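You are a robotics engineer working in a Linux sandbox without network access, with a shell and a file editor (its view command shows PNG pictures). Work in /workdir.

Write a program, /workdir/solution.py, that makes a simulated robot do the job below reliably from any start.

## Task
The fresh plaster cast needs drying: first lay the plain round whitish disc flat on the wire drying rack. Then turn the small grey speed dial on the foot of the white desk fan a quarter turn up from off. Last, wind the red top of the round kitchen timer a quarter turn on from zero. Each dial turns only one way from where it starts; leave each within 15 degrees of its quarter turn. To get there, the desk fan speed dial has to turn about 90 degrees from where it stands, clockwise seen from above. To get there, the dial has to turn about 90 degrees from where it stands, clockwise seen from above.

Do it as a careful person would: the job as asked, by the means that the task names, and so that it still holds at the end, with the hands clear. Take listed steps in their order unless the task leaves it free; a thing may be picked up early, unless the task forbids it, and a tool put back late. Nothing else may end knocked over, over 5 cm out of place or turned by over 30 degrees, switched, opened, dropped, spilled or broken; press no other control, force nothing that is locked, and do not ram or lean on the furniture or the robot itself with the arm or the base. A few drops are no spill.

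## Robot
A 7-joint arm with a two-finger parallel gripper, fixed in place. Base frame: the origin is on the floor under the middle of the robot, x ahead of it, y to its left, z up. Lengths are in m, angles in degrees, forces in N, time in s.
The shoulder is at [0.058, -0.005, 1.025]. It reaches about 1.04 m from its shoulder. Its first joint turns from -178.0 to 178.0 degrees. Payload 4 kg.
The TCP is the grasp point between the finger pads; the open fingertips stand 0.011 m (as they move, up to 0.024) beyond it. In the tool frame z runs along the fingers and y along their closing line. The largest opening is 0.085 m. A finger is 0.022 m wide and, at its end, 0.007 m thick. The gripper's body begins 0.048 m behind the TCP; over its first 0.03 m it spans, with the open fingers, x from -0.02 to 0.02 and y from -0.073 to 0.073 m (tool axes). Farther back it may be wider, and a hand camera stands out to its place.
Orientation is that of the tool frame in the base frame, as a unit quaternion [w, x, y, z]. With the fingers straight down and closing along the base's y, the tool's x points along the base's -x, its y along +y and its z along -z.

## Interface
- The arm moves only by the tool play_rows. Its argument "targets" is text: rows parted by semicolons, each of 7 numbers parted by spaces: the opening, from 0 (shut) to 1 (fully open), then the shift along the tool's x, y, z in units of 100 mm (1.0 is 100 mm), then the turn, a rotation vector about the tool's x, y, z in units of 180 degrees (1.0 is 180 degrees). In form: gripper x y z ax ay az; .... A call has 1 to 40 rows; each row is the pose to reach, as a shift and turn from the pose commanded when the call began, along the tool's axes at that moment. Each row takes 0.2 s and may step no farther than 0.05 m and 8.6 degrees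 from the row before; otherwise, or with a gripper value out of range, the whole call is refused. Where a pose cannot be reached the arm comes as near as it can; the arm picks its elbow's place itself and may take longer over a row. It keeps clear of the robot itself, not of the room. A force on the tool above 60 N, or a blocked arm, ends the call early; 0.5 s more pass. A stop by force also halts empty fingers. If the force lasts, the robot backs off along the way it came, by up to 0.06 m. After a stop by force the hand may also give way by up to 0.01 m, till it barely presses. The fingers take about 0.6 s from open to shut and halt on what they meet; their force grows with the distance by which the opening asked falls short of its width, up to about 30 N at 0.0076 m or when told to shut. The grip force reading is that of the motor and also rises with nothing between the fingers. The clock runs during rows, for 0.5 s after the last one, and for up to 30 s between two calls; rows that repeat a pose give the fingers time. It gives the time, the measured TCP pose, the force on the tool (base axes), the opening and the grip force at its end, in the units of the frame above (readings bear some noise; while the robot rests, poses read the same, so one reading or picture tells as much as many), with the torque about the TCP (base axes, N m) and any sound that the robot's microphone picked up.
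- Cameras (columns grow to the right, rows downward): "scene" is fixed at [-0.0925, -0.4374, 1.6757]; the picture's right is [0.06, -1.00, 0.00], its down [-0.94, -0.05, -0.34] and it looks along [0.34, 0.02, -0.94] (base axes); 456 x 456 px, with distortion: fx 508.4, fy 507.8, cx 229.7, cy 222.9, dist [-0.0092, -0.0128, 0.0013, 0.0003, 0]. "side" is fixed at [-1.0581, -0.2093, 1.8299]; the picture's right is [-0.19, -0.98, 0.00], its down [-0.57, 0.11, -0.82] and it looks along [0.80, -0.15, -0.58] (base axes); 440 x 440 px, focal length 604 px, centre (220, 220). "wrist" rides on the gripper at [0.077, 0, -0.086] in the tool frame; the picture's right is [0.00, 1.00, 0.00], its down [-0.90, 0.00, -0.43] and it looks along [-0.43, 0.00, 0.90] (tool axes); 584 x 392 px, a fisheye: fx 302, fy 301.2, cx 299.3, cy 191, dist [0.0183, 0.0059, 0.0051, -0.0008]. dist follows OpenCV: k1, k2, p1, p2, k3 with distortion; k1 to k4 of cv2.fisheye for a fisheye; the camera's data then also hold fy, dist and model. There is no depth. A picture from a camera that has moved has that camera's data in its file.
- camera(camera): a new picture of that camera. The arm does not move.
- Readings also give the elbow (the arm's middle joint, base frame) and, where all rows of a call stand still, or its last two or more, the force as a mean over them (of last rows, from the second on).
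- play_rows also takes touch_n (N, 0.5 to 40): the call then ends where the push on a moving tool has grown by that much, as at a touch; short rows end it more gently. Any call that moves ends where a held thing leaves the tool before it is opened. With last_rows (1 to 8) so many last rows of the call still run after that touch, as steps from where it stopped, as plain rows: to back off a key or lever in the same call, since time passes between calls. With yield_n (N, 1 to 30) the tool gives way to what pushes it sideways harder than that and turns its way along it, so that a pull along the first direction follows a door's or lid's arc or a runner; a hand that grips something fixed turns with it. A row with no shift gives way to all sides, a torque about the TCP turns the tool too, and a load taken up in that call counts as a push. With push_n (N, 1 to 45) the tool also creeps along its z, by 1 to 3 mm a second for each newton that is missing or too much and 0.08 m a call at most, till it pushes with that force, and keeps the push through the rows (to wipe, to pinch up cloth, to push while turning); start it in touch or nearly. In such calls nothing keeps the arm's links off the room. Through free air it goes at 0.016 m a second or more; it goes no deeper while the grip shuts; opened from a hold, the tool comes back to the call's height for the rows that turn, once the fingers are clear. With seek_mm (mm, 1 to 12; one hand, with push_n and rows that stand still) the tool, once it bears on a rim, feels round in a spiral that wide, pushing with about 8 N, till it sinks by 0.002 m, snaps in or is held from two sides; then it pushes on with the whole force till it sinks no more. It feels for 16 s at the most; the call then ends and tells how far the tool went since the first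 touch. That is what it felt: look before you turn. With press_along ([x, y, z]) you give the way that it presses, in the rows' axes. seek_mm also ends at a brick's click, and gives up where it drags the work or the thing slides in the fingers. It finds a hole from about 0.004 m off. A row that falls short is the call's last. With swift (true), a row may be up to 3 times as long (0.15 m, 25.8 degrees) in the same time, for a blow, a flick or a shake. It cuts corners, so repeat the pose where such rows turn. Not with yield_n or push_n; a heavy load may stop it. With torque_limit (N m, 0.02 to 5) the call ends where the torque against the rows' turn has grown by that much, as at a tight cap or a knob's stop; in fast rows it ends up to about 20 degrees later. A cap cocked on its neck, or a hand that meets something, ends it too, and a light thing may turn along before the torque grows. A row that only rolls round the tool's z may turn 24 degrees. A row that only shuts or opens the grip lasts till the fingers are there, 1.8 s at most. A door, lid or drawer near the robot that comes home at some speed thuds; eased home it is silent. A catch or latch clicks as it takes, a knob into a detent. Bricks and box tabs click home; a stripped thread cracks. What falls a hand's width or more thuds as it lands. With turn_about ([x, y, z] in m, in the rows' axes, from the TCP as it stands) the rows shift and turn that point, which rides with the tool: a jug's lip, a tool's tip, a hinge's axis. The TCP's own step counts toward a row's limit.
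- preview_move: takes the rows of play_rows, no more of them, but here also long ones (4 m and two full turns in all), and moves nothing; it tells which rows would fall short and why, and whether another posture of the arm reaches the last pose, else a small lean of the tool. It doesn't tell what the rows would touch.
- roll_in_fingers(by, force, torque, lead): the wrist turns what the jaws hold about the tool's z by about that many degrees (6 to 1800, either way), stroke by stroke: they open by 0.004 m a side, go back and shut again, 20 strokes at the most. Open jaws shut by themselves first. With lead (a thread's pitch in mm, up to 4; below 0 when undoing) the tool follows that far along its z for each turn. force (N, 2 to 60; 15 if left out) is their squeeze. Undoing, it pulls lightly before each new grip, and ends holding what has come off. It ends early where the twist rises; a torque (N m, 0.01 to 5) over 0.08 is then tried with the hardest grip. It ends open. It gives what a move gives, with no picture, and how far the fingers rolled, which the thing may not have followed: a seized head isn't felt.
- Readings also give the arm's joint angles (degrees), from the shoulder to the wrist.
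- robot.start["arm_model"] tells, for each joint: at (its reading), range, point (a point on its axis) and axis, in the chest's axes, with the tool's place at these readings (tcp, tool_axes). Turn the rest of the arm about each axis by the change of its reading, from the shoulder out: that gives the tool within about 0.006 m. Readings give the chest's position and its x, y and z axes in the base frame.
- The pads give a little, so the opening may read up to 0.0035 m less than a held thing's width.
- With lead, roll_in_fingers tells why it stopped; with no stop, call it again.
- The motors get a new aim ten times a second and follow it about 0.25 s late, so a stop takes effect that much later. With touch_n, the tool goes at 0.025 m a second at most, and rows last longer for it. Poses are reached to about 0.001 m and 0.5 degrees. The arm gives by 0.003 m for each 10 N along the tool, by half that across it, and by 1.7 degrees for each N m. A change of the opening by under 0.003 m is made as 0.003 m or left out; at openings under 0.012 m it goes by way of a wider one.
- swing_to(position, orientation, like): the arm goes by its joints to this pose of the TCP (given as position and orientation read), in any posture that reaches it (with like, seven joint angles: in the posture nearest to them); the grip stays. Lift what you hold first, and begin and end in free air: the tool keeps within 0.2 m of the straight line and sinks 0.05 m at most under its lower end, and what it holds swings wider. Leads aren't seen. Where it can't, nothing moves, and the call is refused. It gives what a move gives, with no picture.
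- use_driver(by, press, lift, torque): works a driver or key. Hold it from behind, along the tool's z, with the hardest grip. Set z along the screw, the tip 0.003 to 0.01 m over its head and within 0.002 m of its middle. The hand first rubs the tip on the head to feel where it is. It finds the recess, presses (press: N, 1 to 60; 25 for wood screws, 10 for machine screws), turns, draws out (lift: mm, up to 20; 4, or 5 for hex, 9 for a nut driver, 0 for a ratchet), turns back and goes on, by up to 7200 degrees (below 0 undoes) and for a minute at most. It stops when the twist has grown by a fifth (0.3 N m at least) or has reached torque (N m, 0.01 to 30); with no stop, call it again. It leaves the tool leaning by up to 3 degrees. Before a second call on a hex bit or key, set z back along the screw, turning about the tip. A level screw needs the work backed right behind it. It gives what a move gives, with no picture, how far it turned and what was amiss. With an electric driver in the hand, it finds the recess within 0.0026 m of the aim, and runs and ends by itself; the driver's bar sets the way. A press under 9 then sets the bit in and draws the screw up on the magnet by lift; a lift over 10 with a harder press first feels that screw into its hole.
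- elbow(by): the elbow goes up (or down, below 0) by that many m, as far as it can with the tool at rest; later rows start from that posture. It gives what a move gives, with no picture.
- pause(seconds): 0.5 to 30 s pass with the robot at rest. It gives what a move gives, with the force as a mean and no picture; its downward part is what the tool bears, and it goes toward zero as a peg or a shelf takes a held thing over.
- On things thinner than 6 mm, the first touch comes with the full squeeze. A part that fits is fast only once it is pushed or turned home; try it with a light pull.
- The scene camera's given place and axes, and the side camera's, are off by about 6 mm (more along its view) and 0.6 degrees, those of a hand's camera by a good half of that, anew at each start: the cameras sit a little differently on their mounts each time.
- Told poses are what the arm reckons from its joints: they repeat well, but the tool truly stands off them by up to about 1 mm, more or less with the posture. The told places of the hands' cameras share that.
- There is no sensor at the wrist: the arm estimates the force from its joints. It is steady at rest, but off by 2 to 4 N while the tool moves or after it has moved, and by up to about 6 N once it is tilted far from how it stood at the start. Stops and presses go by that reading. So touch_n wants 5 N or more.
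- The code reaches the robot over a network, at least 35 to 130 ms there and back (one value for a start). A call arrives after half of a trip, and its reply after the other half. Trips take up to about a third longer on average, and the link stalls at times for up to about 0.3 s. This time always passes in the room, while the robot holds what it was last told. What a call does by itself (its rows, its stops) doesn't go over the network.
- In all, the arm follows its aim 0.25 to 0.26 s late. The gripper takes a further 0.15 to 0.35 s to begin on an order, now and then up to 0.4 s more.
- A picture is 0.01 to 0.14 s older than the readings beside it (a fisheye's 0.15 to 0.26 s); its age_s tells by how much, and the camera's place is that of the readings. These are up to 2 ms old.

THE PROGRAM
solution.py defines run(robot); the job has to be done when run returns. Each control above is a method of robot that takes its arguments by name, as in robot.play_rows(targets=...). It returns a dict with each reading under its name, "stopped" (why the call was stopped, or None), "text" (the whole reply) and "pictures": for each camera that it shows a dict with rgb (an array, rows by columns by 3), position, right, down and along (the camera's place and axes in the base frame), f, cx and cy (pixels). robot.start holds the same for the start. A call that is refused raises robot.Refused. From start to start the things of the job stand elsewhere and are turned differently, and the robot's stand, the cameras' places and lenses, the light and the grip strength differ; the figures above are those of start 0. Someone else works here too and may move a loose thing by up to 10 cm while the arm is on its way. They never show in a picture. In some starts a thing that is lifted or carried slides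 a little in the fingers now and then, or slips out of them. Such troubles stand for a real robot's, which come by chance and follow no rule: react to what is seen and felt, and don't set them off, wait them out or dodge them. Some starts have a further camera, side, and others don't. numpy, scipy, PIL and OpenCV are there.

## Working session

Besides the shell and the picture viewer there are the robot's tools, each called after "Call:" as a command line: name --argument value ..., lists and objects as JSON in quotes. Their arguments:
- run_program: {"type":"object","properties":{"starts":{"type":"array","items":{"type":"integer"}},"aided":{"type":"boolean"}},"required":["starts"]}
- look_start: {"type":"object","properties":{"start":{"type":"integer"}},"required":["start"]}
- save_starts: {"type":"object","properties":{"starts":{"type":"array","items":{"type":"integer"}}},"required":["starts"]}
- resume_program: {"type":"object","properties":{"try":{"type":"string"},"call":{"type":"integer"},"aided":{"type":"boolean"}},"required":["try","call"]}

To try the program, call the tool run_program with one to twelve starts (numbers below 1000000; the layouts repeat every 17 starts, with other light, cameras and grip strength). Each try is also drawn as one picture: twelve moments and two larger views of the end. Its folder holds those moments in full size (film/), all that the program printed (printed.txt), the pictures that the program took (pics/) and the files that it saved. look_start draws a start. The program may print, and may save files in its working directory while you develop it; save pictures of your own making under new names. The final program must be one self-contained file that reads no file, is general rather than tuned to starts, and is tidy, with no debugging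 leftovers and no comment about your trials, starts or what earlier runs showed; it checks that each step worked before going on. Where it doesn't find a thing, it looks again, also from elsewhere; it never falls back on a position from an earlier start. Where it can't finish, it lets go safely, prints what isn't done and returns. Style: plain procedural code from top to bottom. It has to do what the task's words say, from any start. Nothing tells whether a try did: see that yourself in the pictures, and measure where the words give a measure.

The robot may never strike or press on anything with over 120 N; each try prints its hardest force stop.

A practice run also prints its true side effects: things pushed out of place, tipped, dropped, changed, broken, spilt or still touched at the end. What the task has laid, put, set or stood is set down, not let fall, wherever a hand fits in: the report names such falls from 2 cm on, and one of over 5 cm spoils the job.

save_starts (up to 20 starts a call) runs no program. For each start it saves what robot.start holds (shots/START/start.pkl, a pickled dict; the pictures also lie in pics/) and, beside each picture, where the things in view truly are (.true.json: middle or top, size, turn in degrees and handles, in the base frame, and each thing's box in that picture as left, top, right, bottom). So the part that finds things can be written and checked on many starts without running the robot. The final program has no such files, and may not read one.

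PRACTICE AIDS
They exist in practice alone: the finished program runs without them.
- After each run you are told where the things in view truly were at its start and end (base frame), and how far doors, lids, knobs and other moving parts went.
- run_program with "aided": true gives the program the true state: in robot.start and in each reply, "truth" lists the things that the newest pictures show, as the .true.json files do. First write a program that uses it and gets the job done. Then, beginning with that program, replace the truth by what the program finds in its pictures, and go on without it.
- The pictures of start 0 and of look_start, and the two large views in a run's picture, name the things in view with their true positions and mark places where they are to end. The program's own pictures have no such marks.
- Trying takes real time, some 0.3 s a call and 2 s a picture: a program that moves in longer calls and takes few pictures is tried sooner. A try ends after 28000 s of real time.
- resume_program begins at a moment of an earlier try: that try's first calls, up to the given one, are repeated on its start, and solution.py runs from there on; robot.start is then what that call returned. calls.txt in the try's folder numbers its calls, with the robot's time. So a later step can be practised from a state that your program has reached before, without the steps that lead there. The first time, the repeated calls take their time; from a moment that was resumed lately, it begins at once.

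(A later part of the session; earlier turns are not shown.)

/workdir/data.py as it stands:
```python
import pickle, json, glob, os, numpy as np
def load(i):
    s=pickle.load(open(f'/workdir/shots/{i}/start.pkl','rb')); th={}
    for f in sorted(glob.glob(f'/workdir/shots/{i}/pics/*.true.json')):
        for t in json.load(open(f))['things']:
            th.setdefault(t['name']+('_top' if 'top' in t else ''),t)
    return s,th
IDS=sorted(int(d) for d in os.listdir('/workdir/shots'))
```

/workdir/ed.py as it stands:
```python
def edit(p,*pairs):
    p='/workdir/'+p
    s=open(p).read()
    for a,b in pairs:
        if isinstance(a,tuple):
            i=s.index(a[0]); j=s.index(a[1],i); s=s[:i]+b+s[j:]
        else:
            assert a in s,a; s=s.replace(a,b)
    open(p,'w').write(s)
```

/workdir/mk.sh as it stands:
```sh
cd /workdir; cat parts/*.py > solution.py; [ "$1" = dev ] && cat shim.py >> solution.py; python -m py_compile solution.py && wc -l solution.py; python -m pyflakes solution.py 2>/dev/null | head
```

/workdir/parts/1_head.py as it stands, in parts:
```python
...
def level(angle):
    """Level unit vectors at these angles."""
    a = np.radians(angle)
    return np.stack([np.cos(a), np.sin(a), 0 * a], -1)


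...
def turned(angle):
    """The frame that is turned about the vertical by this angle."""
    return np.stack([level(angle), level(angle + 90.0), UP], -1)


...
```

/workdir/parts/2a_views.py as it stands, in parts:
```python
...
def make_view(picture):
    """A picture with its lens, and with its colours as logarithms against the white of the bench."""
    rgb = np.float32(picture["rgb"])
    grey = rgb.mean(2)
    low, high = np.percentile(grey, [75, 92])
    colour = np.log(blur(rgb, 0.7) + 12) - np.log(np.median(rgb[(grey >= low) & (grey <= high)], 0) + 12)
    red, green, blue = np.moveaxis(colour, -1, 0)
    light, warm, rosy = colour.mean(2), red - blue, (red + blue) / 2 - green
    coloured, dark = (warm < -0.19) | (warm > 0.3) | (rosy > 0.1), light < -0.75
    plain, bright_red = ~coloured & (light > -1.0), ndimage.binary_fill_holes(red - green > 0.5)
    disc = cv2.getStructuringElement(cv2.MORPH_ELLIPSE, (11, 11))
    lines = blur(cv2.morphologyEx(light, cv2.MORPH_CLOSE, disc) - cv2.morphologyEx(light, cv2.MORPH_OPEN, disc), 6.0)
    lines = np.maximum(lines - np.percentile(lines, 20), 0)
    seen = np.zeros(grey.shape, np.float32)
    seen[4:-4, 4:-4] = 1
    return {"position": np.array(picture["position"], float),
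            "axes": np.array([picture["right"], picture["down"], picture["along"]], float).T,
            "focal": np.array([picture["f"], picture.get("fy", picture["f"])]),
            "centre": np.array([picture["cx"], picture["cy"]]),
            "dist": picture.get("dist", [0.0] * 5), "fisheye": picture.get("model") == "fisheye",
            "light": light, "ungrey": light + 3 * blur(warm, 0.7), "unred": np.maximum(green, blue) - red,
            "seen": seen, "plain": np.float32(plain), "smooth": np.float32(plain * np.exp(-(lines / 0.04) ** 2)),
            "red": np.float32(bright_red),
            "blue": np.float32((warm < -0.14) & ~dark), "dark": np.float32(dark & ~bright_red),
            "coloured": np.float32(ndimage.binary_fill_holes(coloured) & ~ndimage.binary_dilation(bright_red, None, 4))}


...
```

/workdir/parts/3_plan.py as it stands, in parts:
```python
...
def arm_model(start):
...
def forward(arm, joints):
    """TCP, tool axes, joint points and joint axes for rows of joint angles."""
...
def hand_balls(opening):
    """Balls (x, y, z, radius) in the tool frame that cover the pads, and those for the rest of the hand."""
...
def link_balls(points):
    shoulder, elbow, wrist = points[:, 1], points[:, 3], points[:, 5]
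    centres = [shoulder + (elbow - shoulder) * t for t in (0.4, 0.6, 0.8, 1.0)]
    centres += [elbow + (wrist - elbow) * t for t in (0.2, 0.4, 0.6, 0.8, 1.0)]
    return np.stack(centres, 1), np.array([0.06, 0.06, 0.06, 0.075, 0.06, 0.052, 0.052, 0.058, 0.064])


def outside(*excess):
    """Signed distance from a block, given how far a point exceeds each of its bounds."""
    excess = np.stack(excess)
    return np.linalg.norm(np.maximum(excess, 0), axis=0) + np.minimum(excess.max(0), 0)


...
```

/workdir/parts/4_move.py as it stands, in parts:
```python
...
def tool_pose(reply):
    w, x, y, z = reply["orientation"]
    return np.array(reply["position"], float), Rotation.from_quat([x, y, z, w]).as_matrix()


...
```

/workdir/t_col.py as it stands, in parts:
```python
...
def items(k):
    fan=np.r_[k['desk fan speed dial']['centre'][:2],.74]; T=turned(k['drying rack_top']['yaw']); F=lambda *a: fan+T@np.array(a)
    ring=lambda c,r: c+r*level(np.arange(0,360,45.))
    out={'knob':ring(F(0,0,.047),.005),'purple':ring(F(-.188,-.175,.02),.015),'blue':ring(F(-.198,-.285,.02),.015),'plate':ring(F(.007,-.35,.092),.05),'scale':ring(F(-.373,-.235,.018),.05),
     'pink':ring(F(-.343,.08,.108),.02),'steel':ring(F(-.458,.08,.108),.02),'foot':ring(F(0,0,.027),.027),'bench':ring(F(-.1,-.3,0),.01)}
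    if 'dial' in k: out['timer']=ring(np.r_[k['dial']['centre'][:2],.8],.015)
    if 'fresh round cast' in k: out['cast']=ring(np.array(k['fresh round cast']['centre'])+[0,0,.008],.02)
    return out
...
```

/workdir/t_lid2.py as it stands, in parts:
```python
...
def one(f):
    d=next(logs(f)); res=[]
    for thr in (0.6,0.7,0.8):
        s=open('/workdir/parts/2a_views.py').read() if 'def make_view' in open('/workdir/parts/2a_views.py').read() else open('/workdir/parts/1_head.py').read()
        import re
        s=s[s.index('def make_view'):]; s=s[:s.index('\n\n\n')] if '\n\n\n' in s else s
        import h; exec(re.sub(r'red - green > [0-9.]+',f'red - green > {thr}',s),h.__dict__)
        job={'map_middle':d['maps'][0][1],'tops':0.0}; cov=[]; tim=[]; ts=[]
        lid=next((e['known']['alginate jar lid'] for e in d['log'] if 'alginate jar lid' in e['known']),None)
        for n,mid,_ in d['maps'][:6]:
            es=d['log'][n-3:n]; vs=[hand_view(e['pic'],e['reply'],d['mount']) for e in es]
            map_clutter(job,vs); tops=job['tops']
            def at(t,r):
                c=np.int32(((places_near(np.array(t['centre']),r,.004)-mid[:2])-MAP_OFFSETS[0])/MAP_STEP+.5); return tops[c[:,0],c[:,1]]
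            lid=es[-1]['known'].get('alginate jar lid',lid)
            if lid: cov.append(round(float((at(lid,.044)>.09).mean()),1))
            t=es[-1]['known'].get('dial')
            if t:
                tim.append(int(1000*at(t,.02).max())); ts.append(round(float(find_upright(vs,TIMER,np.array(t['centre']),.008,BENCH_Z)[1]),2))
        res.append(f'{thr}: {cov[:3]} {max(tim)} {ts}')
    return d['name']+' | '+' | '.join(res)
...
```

```bash
cd /workdir && grep -ln "def make_view" parts/*.py && python - <<'E'
from ed import edit
import glob
p=[f for f in glob.glob('parts/*.py') if 'def make_view' in open(f).read()][0]
edit(p,
("""    plain, bright_red = ~coloured & (light > -1.0), ndimage.binary_fill_holes(red - green > 0.5)
""","""    plain = ~coloured & (light > -1.0)
    reddish, deep_red = (ndimage.binary_fill_holes(red - green > least) for least in (0.5, 0.7))
"""),
("""            "red": np.float32(bright_red),
            "blue": np.float32((warm < -0.14) & ~dark), "dark": np.float32(dark & ~bright_red),
            "coloured": np.float32(ndimage.binary_fill_holes(coloured) & ~ndimage.binary_dilation(bright_red, None, 4))}
""","""            "red": np.float32(reddish), "blue": np.float32((warm < -0.14) & ~dark), "dark": np.float32(dark & ~reddish),
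            "coloured": np.float32(ndimage.binary_fill_holes(coloured) & ~ndimage.binary_dilation(deep_red, None, 4))}
"""))
E
sh mk.sh dev; awk 'length>120' parts/*.py; python - <<'E'
import pickle,json
d=pickle.load(open('/workdir/runs/020_start1009/log.pkl','rb'))
for k,t in d['log'][-1]['known'].items(): print(k,{a:b for a,b in t.items() if a not in('name','box','boxes')})
E
cat clear.py | head -60
```

```text
parts/2a_views.py
1227 solution.py
fresh round cast {'centre': [0.353, -0.29, 0.779], 'size': [0.07, 0.07, 0.016], 'yaw': -43.0, 'tilt': 0, 'foot_top_z': [0.771, 0.787]}
drying rack_top {'top': [0.375, -0.311, 0.771], 'size': [0.124, 0.16], 'yaw': 45.0}
desk fan speed dial {'centre': [0.515, -0.242, 0.781], 'handles': [[0.515, -0.242, 0.784]], 'moves': 'turns', 'axis': [0.0, 0.0, -1.0], 'pivot': [0.515, -0.242, 0.767], 'now': 89.7, 'shut_open': [0.0, 120.0]}
dial {'centre': [0.437, -0.527, 0.788], 'moves': 'turns', 'axis': [0.0, 0.0, -1.0], 'pivot': [0.437, -0.527, 0.779], 'now': 92.0, 'shut_open': [0.0, 355.0]}
alginate jar lid {'centre': [0.196, -0.448, 0.842], 'size': [0.096, 0.096, 0.013], 'yaw': 42.0, 'tilt': 0, 'foot_top_z': [0.835, 0.848]}
desk fan vanes {'centre': [0.525, -0.231, 1.006], 'moves': 'turns', 'axis': [0.71, 0.71, 0.0], 'pivot': [0.544, -0.212, 1.006], 'now': 22044.8, 'shut_open': [0.0, 360.0]}
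plaster jar lid {'centre': [0.112, -0.525, 0.842], 'size': [0.096, 0.096, 0.013], 'yaw': 43.0, 'tilt': 0, 'foot_top_z': [0.835, 0.848]}
alginate jar {'centre': [0.196, -0.448, 0.792], 'size': [0.094, 0.094, 0.105], 'yaw': 42.0, 'tilt': 0, 'foot_top_z': [0.74, 0.845]}
desk fan head {'centre': [0.576, -0.181, 1.006], 'handles': [[0.524, -0.232, 1.136]], 'moves': 'turns', 'axis': [0.71, -0.71, 0.0], 'pivot': [0.594, -0.163, 1.006], 'now': 0.2, 'shut_open': [0.0, 25.0]}
drying rack {'centre': [0.374, -0.311, 0.756], 'size': [0.147, 0.185, 0.032], 'yaw': 45.0, 'tilt': 0, 'foot_top_z': [0.74, 0.772]}
plaster jar {'centre': [0.112, -0.525, 0.792], 'size': [0.094, 0.094, 0.105], 'yaw': 43.0, 'tilt': 0, 'foot_top_z': [0.74, 0.845]}
mixing stick {'centre': [0.232, -0.595, 0.811], 'size': [0.002, 0.018, 0.15], 'yaw': 45.0, 'tilt': 27, 'foot_top_z': [0.744, 0.878]}
powder spoon {'centre': [0.325, -0.488, 0.749], 'size': [0.177, 0.045, 0.018], 'yaw': 49.0, 'tilt': 0, 'foot_top_z': [0.74, 0.758], 'handles': [[0.309, -0.507, 0.749]]}
desk fan {'centre': [0.558, -0.198, 0.876], 'size': [0.21, 0.21, 0.272], 'yaw': 45.0, 'tilt': 0, 'foot_top_z': [0.74, 1.012]}
kitchen timer {'centre': [0.437, -0.527, 0.757], 'size': [0.062, 0.062, 0.034], 'yaw': 45.0, 'tilt': 0, 'foot_top_z': [0.74, 0.774]}
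square mould {'centre': [0.505, -0.499, 0.755], 'size': [0.07, 0.07, 0.03], 'yaw': 53.0, 'tilt': 0, 'foot_top_z': [0.74, 0.77]}
stick pot {'centre': [0.223, -0.605, 0.782], 'size': [0.05, 0.085, 0.085], 'yaw': 45.0, 'tilt': 0, 'foot_top_z': [0.74, 0.825]}
vibrator plate {'centre': [0.767, -0.485, 0.827], 'moves': 'slides', 'axis': [0.0, 0.0, 1.0], 'now': -0.0, 'shut_open': [0.0, 0.003]}
vibrating table {'centre': [0.767, -0.485, 0.776], 'size': [0.17, 0.15, 0.072], 'yaw': 45.0, 'tilt': 0, 'foot_top_z': [0.74, 0.812]}
round mould {'centre': [0.576, -0.583, 0.755], 'size': [0.077, 0.075, 0.03], 'yaw': 45.0, 'tilt': 0, 'foot_top_z': [0.74, 0.77]}
desk fan plug {'centre': [0.761, -0.158, 0.9], 'size': [0.036, 0.04, 0.043], 'yaw': -45.0, 'tilt': 90, 'foot_top_z': [0.88, 0.92]}
vibrator speed dial {'centre': [0.856, -0.521, 0.777], 'handles': [[0.858, -0.523, 0.777]], 'moves': 'turns', 'axis': [-0.71, 0.71, 0.0], 'pivot': [0.847, -0.512, 0.777], 'now': -80.0, 'shut_open': [-80.0, 80.0]}
vibrating table plug {'centre': [0.913, -0.311, 0.9], 'size': [0.036, 0.04, 0.043], 'yaw': -45.0, 'tilt': 90, 'foot_top_z': [0.88, 0.92]}
desk fan cord {'centre': [0.721, -0.158, 0.777], 'corners': [[0.633, -0.123, 0.751], [0.633, -0.123, 0.751], [0.754, -0.177, 0.772], [0.754, -0.168, 0.835]], 'top_z': 0.87}
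vibrating table cord {'centre': [0.873, -0.343, 0.776], 'corners': [[0.807, -0.403, 0.77], [0.811, -0.403, 0.764], [0.909, -0.32, 0.792], [0.904, -0.318, 0.863]], 'top_z': 0.87}
kitchen scale {'centre': [0.417, -0.672, 0.749], 'size': [0.17, 0.22, 0.018], 'yaw': 45.0, 'tilt': 0, 'foot_top_z': [0.74, 0.758]}
kitchen scale tare button {'centre': [0.517, -0.694, 0.759], 'handles': [[0.517, -0.694, 0.761]], 'moves': 'slides', 'axis': [0.0, 0.0, -1.0], 'now': -0.0, 'shut_open': [0.0, 0.002]}
import numpy as np
from base import *
def box(x,y,z,n=5):
    g=np.stack(np.meshgrid(np.linspace(*x,n),np.linspace(*y,n),np.linspace(*z,n)),-1).reshape(-1,3); return g/1000
cube=box((-15,15),(-15,15),(-15,15))@Rot.from_euler('y',-25.5,degrees=True).as_matrix().T+[.083,0,-.099]
a=np.linspace(0,6.28,24)
body=np.array([[.04*np.cos(t),.04*np.sin(t),z] for t in a for z in np.arange(-.1,-.3,-.01)])
parts={'cube':cube,'box':box((-55,-30),(-19,19),(-124,-86)),'mod':box((40,90),(-45,45),(-165,-143)),'body':body,'kn':box((-18,18),(-72,72),(-90,-60)),'tip':box((-11,11),(-30,30),(-20,22.5))}
prof=np.array([[-30,0],[-30,36],[-25,75],[-21,100],[-12,116],[12,131],[22,131],[60,115],[78,80],[78,0]])/1000
def poly_d(q,poly):
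    d=np.full(len(q),9.)
    for p0,p1 in zip(poly[:-1],poly[1:]):
        t=np.clip((q-p0)@(p1-p0)/((p1-p0)@(p1-p0)),0,1); d=np.minimum(d,np.linalg.norm(q-p0-t[:,None]*(p1-p0),axis=1))
    ins=np.array([cv2.pointPolygonTest((poly*1000).astype(np.float32),(float(a*1000),float(b*1000)),False)>0 for a,b in q])
    return np.where(ins,-d,d)
cyl=np.array([[-30,0],[-30,131],[78,131],[78,0]])/1000
for flip in (0,1):
  for lean in ((36,40,44,48,52) if not flip else (55,60,65)):
    out=[]
    for h in (0,15,25,35,45):
        R=hand_axes(h,lean) if not flip else hand_axes(h+180,-lean)
        o=np.array([0,0,.784])-R@[0,0,.014]
        P=np.vstack(list(parts.values()))@R.T+o
        q=np.c_[P[:,0],np.hypot(P[:,1],P[:,2]-1.006)]
        out.append('%d:%4.0f/%4.0f'%(h,poly_d(q,prof).min()*1000,poly_d(q,cyl).min()*1000))
    print(flip,lean,out,{k:round((v@R.T+o)[:,2].min(),3) for k,v in parts.items()})
```

Call:
run_program --starts '[1009,150,24,21,131,132,25,13]' --aided true

```text
start 1009: the program ran to its end; ended at 217 s after 126 calls; force stops 0; side effects: none; picture: runs/021_start1009/film.png
truly, at the start (base frame, m): fresh round cast middle [0.679, -0.374, 0.748], turned -87.0 degrees; drying rack top [0.375, -0.311, 0.771], turned 45.0 degrees; desk fan speed dial middle [0.515, -0.242, 0.781], turned to 0.0 degrees (shut 0.0, open 120.0); dial middle [0.436, -0.526, 0.788], turned to 0.0 degrees (shut 0.0, open 355.0); alginate jar lid middle [0.216, -0.428, 0.842], turned 45.0 degrees; desk fan vanes middle [0.525, -0.231, 1.006], turned to -0.0 degrees (shut 0.0, open 360.0); plaster jar lid middle [0.134, -0.509, 0.842], turned 45.0 degrees; alginate jar middle [0.216, -0.428, 0.792], turned 45.0 degrees; desk fan head middle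 [0.576, -0.181, 1.006], turned to 0.0 degrees (shut 0.0, open 25.0); drying rack middle [0.374, -0.311, 0.756], turned 45.0 degrees; plaster jar middle [0.134, -0.509, 0.792], turned 45.0 degrees; mixing stick middle [0.216, -0.579, 0.811], turned 45.0 degrees; mixing stick middle [0.232, -0.595, 0.811], turned 45.0 degrees; powder spoon middle [0.325, -0.488, 0.749], turned 49.0 degrees
truly, at the end (base frame, m): fresh round cast middle [0.353, -0.29, 0.779], turned 3.0 degrees; drying rack top [0.375, -0.311, 0.771], turned 45.0 degrees; desk fan speed dial middle [0.515, -0.242, 0.781], turned to 89.8 degrees (shut 0.0, open 120.0); dial middle [0.438, -0.528, 0.788], turned to 92.7 degrees (shut 0.0, open 355.0); desk fan vanes middle [0.525, -0.231, 1.006], turned to 22044.8 degrees (shut 0.0, open 360.0); drying rack middle [0.374, -0.311, 0.756], turned 45.0 degrees; alginate jar lid middle [0.216, -0.428, 0.842], turned 45.0 degrees; desk fan head middle [0.576, -0.181, 1.006], turned to 0.2 degrees (shut 0.0, open 25.0); alginate jar middle [0.216, -0.428, 0.792], turned 45.0 degrees; powder spoon middle [0.325, -0.488, 0.749], turned 49.0 degrees; desk fan middle [0.559, -0.198, 0.876], turned 45.0 degrees; kitchen timer middle [0.438, -0.528, 0.757], turned 45.0 degrees; plaster jar lid middle [0.134, -0.509, 0.842], turned 45.0 degrees; square mould middle [0.505, -0.499, 0.755], turned 53.0 degrees; mixing stick middle [0.216, -0.579, 0.811], turned 45.0 degrees; plaster jar middle [0.134, -0.509, 0.792], turned 45.0 degrees
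truly, parts that move: desk fan speed dial turns from 0 (shut) to 120 (open) degrees: 0 at the start, 0 to 89.8 on the way, 89.8 at the end; dial turns from 0 (shut) to 355 (open) degrees: 0 at the start, 0 to 94.2 on the way, 92.7 at the end; desk fan vanes turns from 0 (shut) to 360 (open) degrees: -0 at the start, -0 to 22044.8 on the way, 22044.8 at the end; desk fan head turns from 0 (shut) to 25 (open) degrees: 0 at the start, 0 to 0.2 on the way, 0.2 at the end; vibrator plate slides from 0 (shut) to 3 (open) mm: -0 at the start, -0 to -0 on the way, -0 at the end; vibrator speed dial turns from -80 (shut) to 80 (open) degrees: -80 at the start, -80 to -80 on the way, -80 at the end; kitchen scale tare button slides from 0 (shut) to 2 (open) mm: -0 at the start, -0 to -0 on the way, -0 at the end

start 150: the program ran to its end; ended at 279 s after 156 calls; force stops 0; side effects: none; picture: runs/021_start150/film.png
truly, at the start (base frame, m): fresh round cast middle [0.573, -0.099, 0.748], turned 45.0 degrees; drying rack top [0.481, 0.007, 0.771], turned 45.0 degrees; desk fan speed dial middle [0.621, 0.076, 0.781], turned to 0.0 degrees (shut 0.0, open 120.0); dial middle [0.732, -0.36, 0.788], turned to 0.0 degrees (shut 0.0, open 355.0); desk fan vanes middle [0.632, 0.087, 1.006], turned to -0.0 degrees (shut 0.0, open 360.0); desk fan head middle [0.682, 0.137, 1.006], turned to 0.0 degrees (shut 0.0, open 25.0); drying rack middle [0.48, 0.007, 0.756], turned 45.0 degrees; alginate jar lid middle [0.322, -0.11, 0.842], turned 45.0 degrees; desk fan middle [0.665, 0.12, 0.876], turned 45.0 degrees; alginate jar middle [0.322, -0.11, 0.792], turned 45.0 degrees; powder spoon middle [0.431, -0.17, 0.749], turned 49.0 degrees; plaster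 jar lid middle [0.24, -0.191, 0.842], turned 45.0 degrees
truly, at the end (base frame, m): fresh round cast middle [0.459, 0.028, 0.779], turned 45.0 degrees; drying rack top [0.481, 0.007, 0.771], turned 45.0 degrees; desk fan speed dial middle [0.621, 0.076, 0.781], turned to 92.6 degrees (shut 0.0, open 120.0); dial middle [0.733, -0.36, 0.788], turned to 90.0 degrees (shut 0.0, open 355.0); alginate jar lid middle [0.322, -0.11, 0.842], turned 45.0 degrees; drying rack middle [0.48, 0.007, 0.756], turned 45.0 degrees; desk fan vanes middle [0.632, 0.087, 1.006], turned to 20932.7 degrees (shut 0.0, open 360.0); alginate jar middle [0.322, -0.11, 0.792], turned 45.0 degrees; powder spoon middle [0.431, -0.17, 0.749], turned 49.0 degrees; plaster jar lid middle [0.24, -0.191, 0.842], turned 45.0 degrees; desk fan head middle [0.682, 0.137, 1.006], turned to 0.2 degrees (shut 0.0, open 25.0); plaster jar middle [0.24, -0.191, 0.792], turned 45.0 degrees; mixing stick middle [0.322, -0.261, 0.811], turned 45.0 degrees; mixing stick middle [0.338, -0.277, 0.811], turned 45.0 degrees; mixing stick middle [0.355, -0.293, 0.811], turned 45.0 degrees; desk fan middle [0.665, 0.12, 0.876], turned 45.0 degrees
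truly, parts that move: desk fan speed dial turns from 0 (shut) to 120 (open) degrees: 0 at the start, 0 to 92.6 on the way, 92.6 at the end; dial turns from 0 (shut) to 355 (open) degrees: 0 at the start, 0 to 91.5 on the way, 90 at the end; desk fan vanes turns from 0 (shut) to 360 (open) degrees: -0 at the start, -0 to 20932.7 on the way, 20932.7 at the end; desk fan head turns from 0 (shut) to 25 (open) degrees: 0 at the start, 0 to 0.2 on the way, 0.2 at the end; kitchen scale tare button slides from 0 (shut) to 2 (open) mm: -0 at the start, -0 to -0 on the way, -0 at the end; vibrator plate slides from 0 (shut) to 3 (open) mm: -0 at the start, -0 to -0 on the way, -0 at the end; vibrator switch turns from -12 (shut) to 12 (open) degrees: -12 at the start, -12 to -12 on the way, -12 at the end; vibrator speed dial turns from -80 (shut) to 80 (open) degrees: -80 at the start, -80 to -80 on the way, -80 at the end

start 24: the program ran to its end; ended at 190 s after 121 calls; force stops 0; side effects: none; picture: runs/021_start24/film.png
truly, at the start (base frame, m): fresh round cast middle [0.085, -0.575, 0.748], turned 0.0 degrees; drying rack top [0.095, -0.435, 0.771], turned 0.0 degrees; desk fan speed dial middle [0.243, -0.485, 0.781], turned to 0.0 degrees (shut 0.0, open 120.0); dial middle [0.163, -0.658, 0.788], turned to 0.0 degrees (shut 0.0, open 355.0); desk fan head middle [0.33, -0.485, 1.006], turned to 0.0 degrees (shut 0.0, open 25.0); desk fan vanes middle [0.258, -0.485, 1.006], turned to -0.0 degrees (shut 0.0, open 360.0); desk fan middle [0.305, -0.485, 0.876], turned 0.0 degrees; desk fan plug middle [0.476, -0.6, 0.9], turned -90.0 degrees; drying rack middle [0.095, -0.434, 0.756], turned 0.0 degrees; desk fan cord middle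 [0.448, -0.572, 0.777]
truly, at the end (base frame, m): fresh round cast middle [0.095, -0.404, 0.779], turned 0.0 degrees; drying rack top [0.095, -0.435, 0.771], turned 0.0 degrees; desk fan speed dial middle [0.243, -0.485, 0.781], turned to 89.6 degrees (shut 0.0, open 120.0); dial middle [0.164, -0.661, 0.788], turned to 91.2 degrees (shut 0.0, open 355.0); desk fan vanes middle [0.258, -0.485, 1.006], turned to 22803.1 degrees (shut 0.0, open 360.0); drying rack middle [0.095, -0.434, 0.756], turned 0.0 degrees; alginate jar lid middle [-0.1, -0.405, 0.842], turned 0.0 degrees; desk fan head middle [0.33, -0.485, 1.006], turned to 0.2 degrees (shut 0.0, open 25.0); alginate jar middle [-0.1, -0.405, 0.792], turned 0.0 degrees; powder spoon middle [-0.065, -0.525, 0.749], turned 4.0 degrees; desk fan middle [0.305, -0.485, 0.876], turned 0.0 degrees; plaster jar lid middle [-0.215, -0.405, 0.842], turned 0.0 degrees; square mould middle [0.055, -0.66, 0.755], turned 8.0 degrees; kitchen timer middle [0.164, -0.661, 0.757], turned -10.0 degrees; mixing stick middle [-0.206, -0.512, 0.811], turned 0.0 degrees; plaster jar middle [-0.215, -0.405, 0.792], turned 0.0 degrees
truly, parts that move: desk fan speed dial turns from 0 (shut) to 120 (open) degrees: 0 at the start, 0 to 89.6 on the way, 89.6 at the end; dial turns from 0 (shut) to 355 (open) degrees: 0 at the start, 0 to 93.6 on the way, 91.2 at the end; desk fan head turns from 0 (shut) to 25 (open) degrees: 0 at the start, 0 to 0.2 on the way, 0.2 at the end; desk fan vanes turns from 0 (shut) to 360 (open) degrees: -0 at the start, -0 to 22803.1 on the way, 22803.1 at the end; kitchen scale tare button slides from 0 (shut) to 2 (open) mm: -0 at the start, -0 to -0 on the way, -0 at the end; vibrator plate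 slides from 0 (shut) to 3 (open) mm: -0 at the start, -0 to -0 on the way, -0 at the end

start 21: the program ran to its end; ended at 217 s after 133 calls; force stops 0; side effects: none; picture: runs/021_start21/film.png
truly, at the start (base frame, m): fresh round cast middle [0.19, -0.733, 0.748], turned 63.0 degrees; drying rack top [0.095, -0.485, 0.771], turned 0.0 degrees; desk fan speed dial middle [0.243, -0.535, 0.781], turned to 0.0 degrees (shut 0.0, open 120.0); dial middle [-0.014, -0.68, 0.788], turned to 0.0 degrees (shut 0.0, open 355.0); alginate jar lid middle [-0.1, -0.455, 0.842], turned 0.0 degrees; desk fan vanes middle [0.258, -0.535, 1.006], turned to -0.0 degrees (shut 0.0, open 360.0); alginate jar middle [-0.1, -0.455, 0.792], turned 0.0 degrees; plaster jar lid middle [-0.215, -0.455, 0.842], turned 0.0 degrees; drying rack middle [0.095, -0.484, 0.756], turned 0.0 degrees; desk fan head middle [0.33, -0.535, 1.006], turned to 0.0 degrees (shut 0.0, open 25.0); plaster jar middle [-0.215, -0.455, 0.792], turned 0.0 degrees; mixing stick middle [-0.206, -0.562, 0.811], turned 0.0 degrees; powder spoon middle [-0.065, -0.575, 0.749], turned 4.0 degrees; mixing stick middle [-0.206, -0.585, 0.811], turned 0.0 degrees; mixing stick middle [-0.206, -0.608, 0.811], turned 0.0 degrees; stick pot middle [-0.22, -0.585, 0.782], turned 0.0 degrees
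truly, at the end (base frame, m): fresh round cast middle [0.093, -0.454, 0.779], turned 78.0 degrees; drying rack top [0.095, -0.485, 0.771], turned 0.0 degrees; desk fan speed dial middle [0.243, -0.535, 0.781], turned to 90.5 degrees (shut 0.0, open 120.0); dial middle [-0.013, -0.681, 0.788], turned to 91.4 degrees (shut 0.0, open 355.0); desk fan vanes middle [0.258, -0.535, 1.006], turned to 22653.2 degrees (shut 0.0, open 360.0); drying rack middle [0.095, -0.484, 0.756], turned 0.0 degrees; alginate jar lid middle [-0.1, -0.455, 0.842], turned 0.0 degrees; desk fan head middle [0.33, -0.535, 1.006], turned to 0.2 degrees (shut 0.0, open 25.0); alginate jar middle [-0.1, -0.455, 0.792], turned 0.0 degrees; powder spoon middle [-0.065, -0.575, 0.749], turned 4.0 degrees; desk fan middle [0.305, -0.535, 0.876], turned 0.0 degrees; kitchen timer middle [-0.013, -0.681, 0.757], turned -2.0 degrees; plaster jar lid middle [-0.215, -0.455, 0.842], turned 0.0 degrees; square mould middle [0.055, -0.71, 0.755], turned 8.0 degrees; mixing stick middle [-0.206, -0.562, 0.811], turned 0.0 degrees; plaster jar middle [-0.215, -0.455, 0.792], turned 0.0 degrees
truly, parts that move: desk fan speed dial turns from 0 (shut) to 120 (open) degrees: 0 at the start, 0 to 90.5 on the way, 90.5 at the end; dial turns from 0 (shut) to 355 (open) degrees: 0 at the start, 0 to 92.7 on the way, 91.4 at the end; desk fan vanes turns from 0 (shut) to 360 (open) degrees: -0 at the start, -0 to 22653.2 on the way, 22653.2 at the end; desk fan head turns from 0 (shut) to 25 (open) degrees: 0 at the start, 0 to 0.2 on the way, 0.2 at the end; kitchen scale tare button slides from 0 (shut) to 2 (open) mm: -0 at the start, -0 to -0 on the way, -0 at the end; vibrator plate slides from 0 (shut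) to 3 (open) mm: -0 at the start, -0 to -0 on the way, -0 at the end

start 131: the program ran to its end; ended at 211 s after 149 calls; force stops 0; side effects: none; picture: runs/021_start131/film.png
truly, at the start (base frame, m): fresh round cast middle [0.085, -0.625, 0.748], turned 0.0 degrees; drying rack top [0.095, -0.485, 0.771], turned 0.0 degrees; desk fan speed dial middle [0.243, -0.535, 0.781], turned to 0.0 degrees (shut 0.0, open 120.0); dial middle [0.191, -0.741, 0.788], turned to 0.0 degrees (shut 0.0, open 355.0); desk fan head middle [0.33, -0.535, 1.006], turned to 0.0 degrees (shut 0.0, open 25.0); desk fan vanes middle [0.258, -0.535, 1.006], turned to -0.0 degrees (shut 0.0, open 360.0)
truly, at the end (base frame, m): fresh round cast middle [0.094, -0.453, 0.779], turned 0.0 degrees; drying rack top [0.095, -0.485, 0.771], turned 0.0 degrees; desk fan speed dial middle [0.243, -0.535, 0.781], turned to 90.5 degrees (shut 0.0, open 120.0); dial middle [0.195, -0.743, 0.788], turned to 88.5 degrees (shut 0.0, open 355.0); desk fan vanes middle [0.258, -0.535, 1.006], turned to 22551.3 degrees (shut 0.0, open 360.0); drying rack middle [0.095, -0.484, 0.756], turned 0.0 degrees; alginate jar lid middle [-0.1, -0.455, 0.842], turned 0.0 degrees; desk fan head middle [0.33, -0.535, 1.006], turned to 0.2 degrees (shut 0.0, open 25.0); alginate jar middle [-0.1, -0.455, 0.792], turned 0.0 degrees; powder spoon middle [-0.065, -0.575, 0.749], turned 4.0 degrees; desk fan middle [0.305, -0.535, 0.876], turned 0.0 degrees; plaster jar lid middle [-0.215, -0.455, 0.842], turned 0.0 degrees; square mould middle [0.055, -0.71, 0.755], turned 8.0 degrees; mixing stick middle [-0.206, -0.562, 0.811], turned 0.0 degrees; plaster jar middle [-0.215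, -0.455, 0.792], turned 0.0 degrees; mixing stick middle [-0.206, -0.585, 0.811], turned 0.0 degrees
truly, parts that move: desk fan speed dial turns from 0 (shut) to 120 (open) degrees: 0 at the start, 0 to 90.5 on the way, 90.5 at the end; dial turns from 0 (shut) to 355 (open) degrees: 0 at the start, 0 to 90.3 on the way, 88.5 at the end; desk fan head turns from 0 (shut) to 25 (open) degrees: 0 at the start, 0 to 0.2 on the way, 0.2 at the end; desk fan vanes turns from 0 (shut) to 360 (open) degrees: -0 at the start, -0 to 22551.3 on the way, 22551.3 at the end; kitchen scale tare button slides from 0 (shut) to 2 (open) mm: -0 at the start, -0 to -0 on the way, -0 at the end; vibrator plate slides from 0 (shut) to 3 (open) mm: -0 at the start, -0 to -0 on the way, -0 at the end; vibrator switch turns from -12 (shut) to 12 (open) degrees: -12 at the start, -12 to -12 on the way, -12 at the end; vibrator speed dial turns from -80 (shut) to 80 (open) degrees: -80 at the start, -80 to -80 on the way, -80 at the end

start 132: the program ran to its end; ended at 294 s after 197 calls; force stops 0; side effects: none; picture: runs/021_start132/film.png
truly, at the start (base frame, m): fresh round cast middle [0.337, -0.67, 0.748], turned 68.0 degrees; drying rack top [0.145, -0.435, 0.771], turned 0.0 degrees; desk fan speed dial middle [0.293, -0.485, 0.781], turned to 0.0 degrees (shut 0.0, open 120.0); dial middle [0.224, -0.705, 0.788], turned to 0.0 degrees (shut 0.0, open 355.0); alginate jar lid middle [-0.05, -0.405, 0.842], turned 0.0 degrees; plaster jar lid middle [-0.165, -0.405, 0.842], turned 0.0 degrees; alginate jar middle [-0.05, -0.405, 0.792], turned 0.0 degrees; mixing stick middle [-0.156, -0.512, 0.811], turned 0.0 degrees; plaster jar middle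 [-0.165, -0.405, 0.792], turned 0.0 degrees; mixing stick middle [-0.156, -0.535, 0.811], turned 0.0 degrees; mixing stick middle [-0.156, -0.558, 0.811], turned 0.0 degrees; water jug middle [-0.305, -0.43, 0.812], turned -160.0 degrees; stick pot middle [-0.17, -0.535, 0.782], turned 0.0 degrees; powder spoon middle [-0.015, -0.525, 0.749], turned 4.0 degrees; desk fan vanes middle [0.308, -0.485, 1.006], turned to -0.0 degrees (shut 0.0, open 360.0); drying rack middle [0.145, -0.434, 0.756], turned 0.0 degrees
truly, at the end (base frame, m): fresh round cast middle [0.142, -0.404, 0.779], turned 127.0 degrees; drying rack top [0.145, -0.435, 0.771], turned 0.0 degrees; desk fan speed dial middle [0.293, -0.485, 0.781], turned to 89.9 degrees (shut 0.0, open 120.0); dial middle [0.226, -0.705, 0.788], turned to 91.1 degrees (shut 0.0, open 355.0); desk fan vanes middle [0.308, -0.485, 1.006], turned to 22095.1 degrees (shut 0.0, open 360.0); drying rack middle [0.145, -0.434, 0.756], turned 0.0 degrees; alginate jar lid middle [-0.05, -0.405, 0.842], turned 0.0 degrees; desk fan head middle [0.38, -0.485, 1.006], turned to 0.2 degrees (shut 0.0, open 25.0); alginate jar middle [-0.05, -0.405, 0.792], turned 0.0 degrees; powder spoon middle [-0.015, -0.525, 0.749], turned 4.0 degrees; desk fan middle [0.355, -0.485, 0.876], turned 0.0 degrees; plaster jar lid middle [-0.165, -0.405, 0.842], turned 0.0 degrees; square mould middle [0.105, -0.66, 0.755], turned 8.0 degrees; mixing stick middle [-0.156, -0.512, 0.811], turned 0.0 degrees; plaster jar middle [-0.165, -0.405, 0.792], turned 0.0 degrees; mixing stick middle [-0.156, -0.535, 0.811], turned 0.0 degrees
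truly, parts that move: desk fan speed dial turns from 0 (shut) to 120 (open) degrees: 0 at the start, 0 to 89.9 on the way, 89.9 at the end; dial turns from 0 (shut) to 355 (open) degrees: 0 at the start, 0 to 92.7 on the way, 91.1 at the end; desk fan vanes turns from 0 (shut) to 360 (open) degrees: -0 at the start, -0 to 22095.1 on the way, 22095.1 at the end; desk fan head turns from 0 (shut) to 25 (open) degrees: 0 at the start, 0 to 0.2 on the way, 0.2 at the end; vibrator plate slides from 0 (shut) to 3 (open) mm: -0 at the start, -0 to -0 on the way, -0 at the end; kitchen scale tare button slides from 0 (shut) to 2 (open) mm: -0 at the start, -0 to -0 on the way, -0 at the end

start 25: the program ran to its end; ended at 223 s after 135 calls; force stops 0; side effects: none; picture: runs/021_start25/film.png
truly, at the start (base frame, m): fresh round cast middle [0.186, -0.677, 0.748], turned -128.0 degrees; drying rack top [0.095, -0.435, 0.771], turned 0.0 degrees; desk fan speed dial middle [0.243, -0.485, 0.781], turned to 0.0 degrees (shut 0.0, open 120.0); dial middle [-0.014, -0.63, 0.788], turned to 0.0 degrees (shut 0.0, open 355.0); plaster jar lid middle [-0.215, -0.405, 0.842], turned 0.0 degrees; alginate jar lid middle [-0.1, -0.405, 0.842], turned 0.0 degrees; plaster jar middle [-0.215, -0.405, 0.792], turned 0.0 degrees; alginate jar middle [-0.1, -0.405, 0.792], turned 0.0 degrees; mixing stick middle [-0.206, -0.512, 0.811], turned 0.0 degrees; water jug middle [-0.355, -0.43, 0.812], turned -160.0 degrees; mixing stick middle [-0.206, -0.535, 0.811], turned 0.0 degrees; mixing stick middle [-0.206, -0.558, 0.811], turned 0.0 degrees; stick pot middle [-0.22, -0.535, 0.782], turned 0.0 degrees; powder spoon middle [-0.065, -0.525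, 0.749], turned 4.0 degrees; mixing cup middle [-0.35, -0.575, 0.79], turned 0.0 degrees
truly, at the end (base frame, m): fresh round cast middle [0.096, -0.404, 0.779], turned -83.0 degrees; drying rack top [0.095, -0.435, 0.771], turned 0.0 degrees; desk fan speed dial middle [0.243, -0.485, 0.781], turned to 89.6 degrees (shut 0.0, open 120.0); dial middle [-0.013, -0.631, 0.788], turned to 91.8 degrees (shut 0.0, open 355.0); desk fan vanes middle [0.258, -0.485, 1.006], turned to 22197.4 degrees (shut 0.0, open 360.0); drying rack middle [0.095, -0.434, 0.756], turned 0.0 degrees; alginate jar lid middle [-0.1, -0.405, 0.842], turned 0.0 degrees; desk fan head middle [0.329, -0.485, 1.006], turned to 0.2 degrees (shut 0.0, open 25.0); alginate jar middle [-0.1, -0.405, 0.792], turned 0.0 degrees; powder spoon middle [-0.065, -0.525, 0.749], turned 4.0 degrees; desk fan middle [0.305, -0.485, 0.876], turned 0.0 degrees; kitchen timer middle [-0.013, -0.631, 0.757], turned -1.0 degrees; plaster jar lid middle [-0.215, -0.405, 0.842], turned 0.0 degrees; square mould middle [0.055, -0.66, 0.755], turned 8.0 degrees; mixing stick middle [-0.206, -0.512, 0.811], turned 0.0 degrees; plaster jar middle [-0.215, -0.405, 0.792], turned 0.0 degrees
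truly, parts that move: desk fan speed dial turns from 0 (shut) to 120 (open) degrees: 0 at the start, 0 to 89.7 on the way, 89.6 at the end; dial turns from 0 (shut) to 355 (open) degrees: 0 at the start, 0 to 93.4 on the way, 91.8 at the end; desk fan vanes turns from 0 (shut) to 360 (open) degrees: -0 at the start, -0 to 22197.4 on the way, 22197.4 at the end; desk fan head turns from 0 (shut) to 25 (open) degrees: 0 at the start, 0 to 0.2 on the way, 0.2 at the end; vibrator plate slides from 0 (shut) to 3 (open) mm: -0 at the start, -0 to -0 on the way, -0 at the end; kitchen scale tare button slides from 0 (shut) to 2 (open) mm: -0 at the start, -0 to -0 on the way, -0 at the end

start 13: the program ran to its end; ended at 300 s after 194 calls; force stops 0; side effects: none; picture: runs/021_start13/film.png
truly, at the start (base frame, m): fresh round cast middle [0.337, -0.67, 0.748], turned 68.0 degrees; drying rack top [0.145, -0.435, 0.771], turned 0.0 degrees; desk fan speed dial middle [0.293, -0.485, 0.781], turned to 0.0 degrees (shut 0.0, open 120.0); dial middle [0.224, -0.705, 0.788], turned to 0.0 degrees (shut 0.0, open 355.0); desk fan vanes middle [0.308, -0.485, 1.006], turned to -0.0 degrees (shut 0.0, open 360.0); desk fan head middle [0.38, -0.485, 1.006], turned to 0.0 degrees (shut 0.0, open 25.0); desk fan middle [0.355, -0.485, 0.876], turned 0.0 degrees; desk fan plug middle [0.526, -0.6, 0.9], turned -90.0 degrees; drying rack middle [0.145, -0.434, 0.756], turned 0.0 degrees; desk fan cord middle [0.498, -0.572, 0.777]
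truly, at the end (base frame, m): fresh round cast middle [0.144, -0.406, 0.779], turned 153.0 degrees; drying rack top [0.145, -0.435, 0.771], turned 0.0 degrees; desk fan speed dial middle [0.293, -0.485, 0.781], turned to 90.2 degrees (shut 0.0, open 120.0); dial middle [0.226, -0.707, 0.788], turned to 87.3 degrees (shut 0.0, open 355.0); desk fan vanes middle [0.308, -0.485, 1.006], turned to 23511.2 degrees (shut 0.0, open 360.0); drying rack middle [0.145, -0.434, 0.756], turned 0.0 degrees; alginate jar lid middle [-0.05, -0.405, 0.842], turned 0.0 degrees; desk fan head middle [0.38, -0.485, 1.006], turned to 0.2 degrees (shut 0.0, open 25.0); alginate jar middle [-0.05, -0.405, 0.792], turned 0.0 degrees; powder spoon middle [-0.015, -0.525, 0.749], turned 4.0 degrees; desk fan middle [0.355, -0.485, 0.876], turned 0.0 degrees; plaster jar lid middle [-0.165, -0.405, 0.842], turned 0.0 degrees; square mould middle [0.105, -0.66, 0.755], turned 8.0 degrees; mixing stick middle [-0.156, -0.512, 0.811], turned 0.0 degrees; plaster jar middle [-0.165, -0.405, 0.792], turned 0.0 degrees; mixing stick middle [-0.156, -0.535, 0.811], turned 0.0 degrees
truly, parts that move: desk fan speed dial turns from 0 (shut) to 120 (open) degrees: 0 at the start, 0 to 90.2 on the way, 90.2 at the end; dial turns from 0 (shut) to 355 (open) degrees: 0 at the start, 0 to 89 on the way, 87.3 at the end; desk fan vanes turns from 0 (shut) to 360 (open) degrees: -0 at the start, -0 to 23511.2 on the way, 23511.2 at the end; desk fan head turns from 0 (shut) to 25 (open) degrees: 0 at the start, 0 to 0.2 on the way, 0.2 at the end; vibrator plate slides from 0 (shut) to 3 (open) mm: -0 at the start, -0 to -0 on the way, -0 at the end; kitchen scale tare button slides from 0 (shut) to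 2 (open) mm: -0 at the start, -0 to -0 on the way, -0 at the end
```

```bash
cd /workdir && cat > gaps.py <<'E'
import sys,glob,pickle
from sim import *
from scipy.spatial.transform import Slerp
# things in the fan frame (from the dial): name -> (kind,u,v,a,b,h)
def things(d):
    K={}
    for e in d['log']:
        for k,t in e['known'].items(): K.setdefault(k,t)
    out={}
    for nm,kind,top in (('alginate jar lid','c',None),('plaster jar lid','c',None),('stick pot','b',None),('water jug','b',None),('mixing cup','c',None),('vibrating table','b',.836),('round mould','c',None),('square mould','b',None),('kitchen scale','b',None),('powder spoon','b',None)):
        t=K.get(nm)
        if t: out[nm]=(kind,np.array(t['centre']),np.array(t['size']),t['yaw'],top or t['foot_top_z'][1])
    if 'stick pot' in out:
        k,c,s,y,h=out['stick pot']; out['sticks']=('b',c+0.035*level(y),np.array([.035,.066,0]),y,.878)
    return out
def dist(P,th):
    kind,c,s,y,h=th; q=(P-c*[1,1,0])@turned(y)
    if kind=='c': return outside(np.hypot(q[...,0],q[...,1])-s[0]/2,q[...,2]-h)
    return outside(abs(q[...,0])-s[0]/2,abs(q[...,1])-s[1]/2,q[...,2]-h)
for f in sorted(glob.glob(f'/workdir/runs/{sys.argv[1]}/log.pkl')):
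    d=pickle.load(open(f,'rb')); T=things(d); arm=arm_model(d['start']); prev=d['start']; best={}
    for i,(n,k,r) in enumerate(d['calls']):
        p0,R0=tool_pose(prev)
        if n=='play_rows':
            rows=np.array([list(map(float,x.split())) for x in k['targets'].split(';')])
            if r['stopped']: rows=rows[:0]
            ps=[p0+R0@x[1:4]/10 for x in rows]; Rs=[R0@Rotation.from_rotvec(x[4:]*np.pi).as_matrix() for x in rows]
        else: ps,Rs=[],[]
        p1,R1=tool_pose(r); ps.append(p1); Rs.append(R1)
        balls=np.vstack(hand_balls(max(r['gripper_width'],prev['gripper_width'])))
        P=np.array(ps)[:,None]+balls[:,:3]@np.array(Rs).transpose(0,2,1)
        J=np.radians(np.linspace(prev['joint angles'],r['joint angles'],4)[-1:]); L,lr=link_balls(forward(arm,J)[2])
        for nm,th in T.items():
            g=min((dist(P,th)-balls[:,3]).min(),(dist(L,th)-lr).min())
            if g<best.get(nm,(9,))[0]: best[nm]=(g,r['time_s'])
        prev=r
    print(f.split('/')[-2],'; '.join(f'{k} {1000*g:.0f}@{t:.0f}s' for k,(g,t) in sorted(best.items(),key=lambda x:x[1]) if g<.035))
E
python gaps.py '02*'; grep -h "MOVED\|Stopped" runs/021*/ev.txt runs/021*/printed.txt
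```

```text
020_start1009 alginate jar lid -22@72s; square mould 14@196s; vibrating table 21@58s; kitchen scale 23@201s
021_start1009 square mould 13@194s; vibrating table 21@60s; kitchen scale 23@202s
021_start13 vibrating table 17@257s; square mould 18@100s
021_start131 powder spoon 15@54s; vibrating table 21@159s
021_start132 vibrating table 15@258s; square mould 25@104s
021_start150 powder spoon 13@71s; round mould 27@255s
021_start21 square mould 9@205s; kitchen scale 22@205s; alginate jar lid 23@65s; vibrating table 26@57s
021_start24 powder spoon 14@53s; vibrating table 28@162s; square mould 31@173s
021_start25 square mould 10@211s; kitchen scale 21@210s; vibrating table 21@60s; alginate jar lid 24@70s
```

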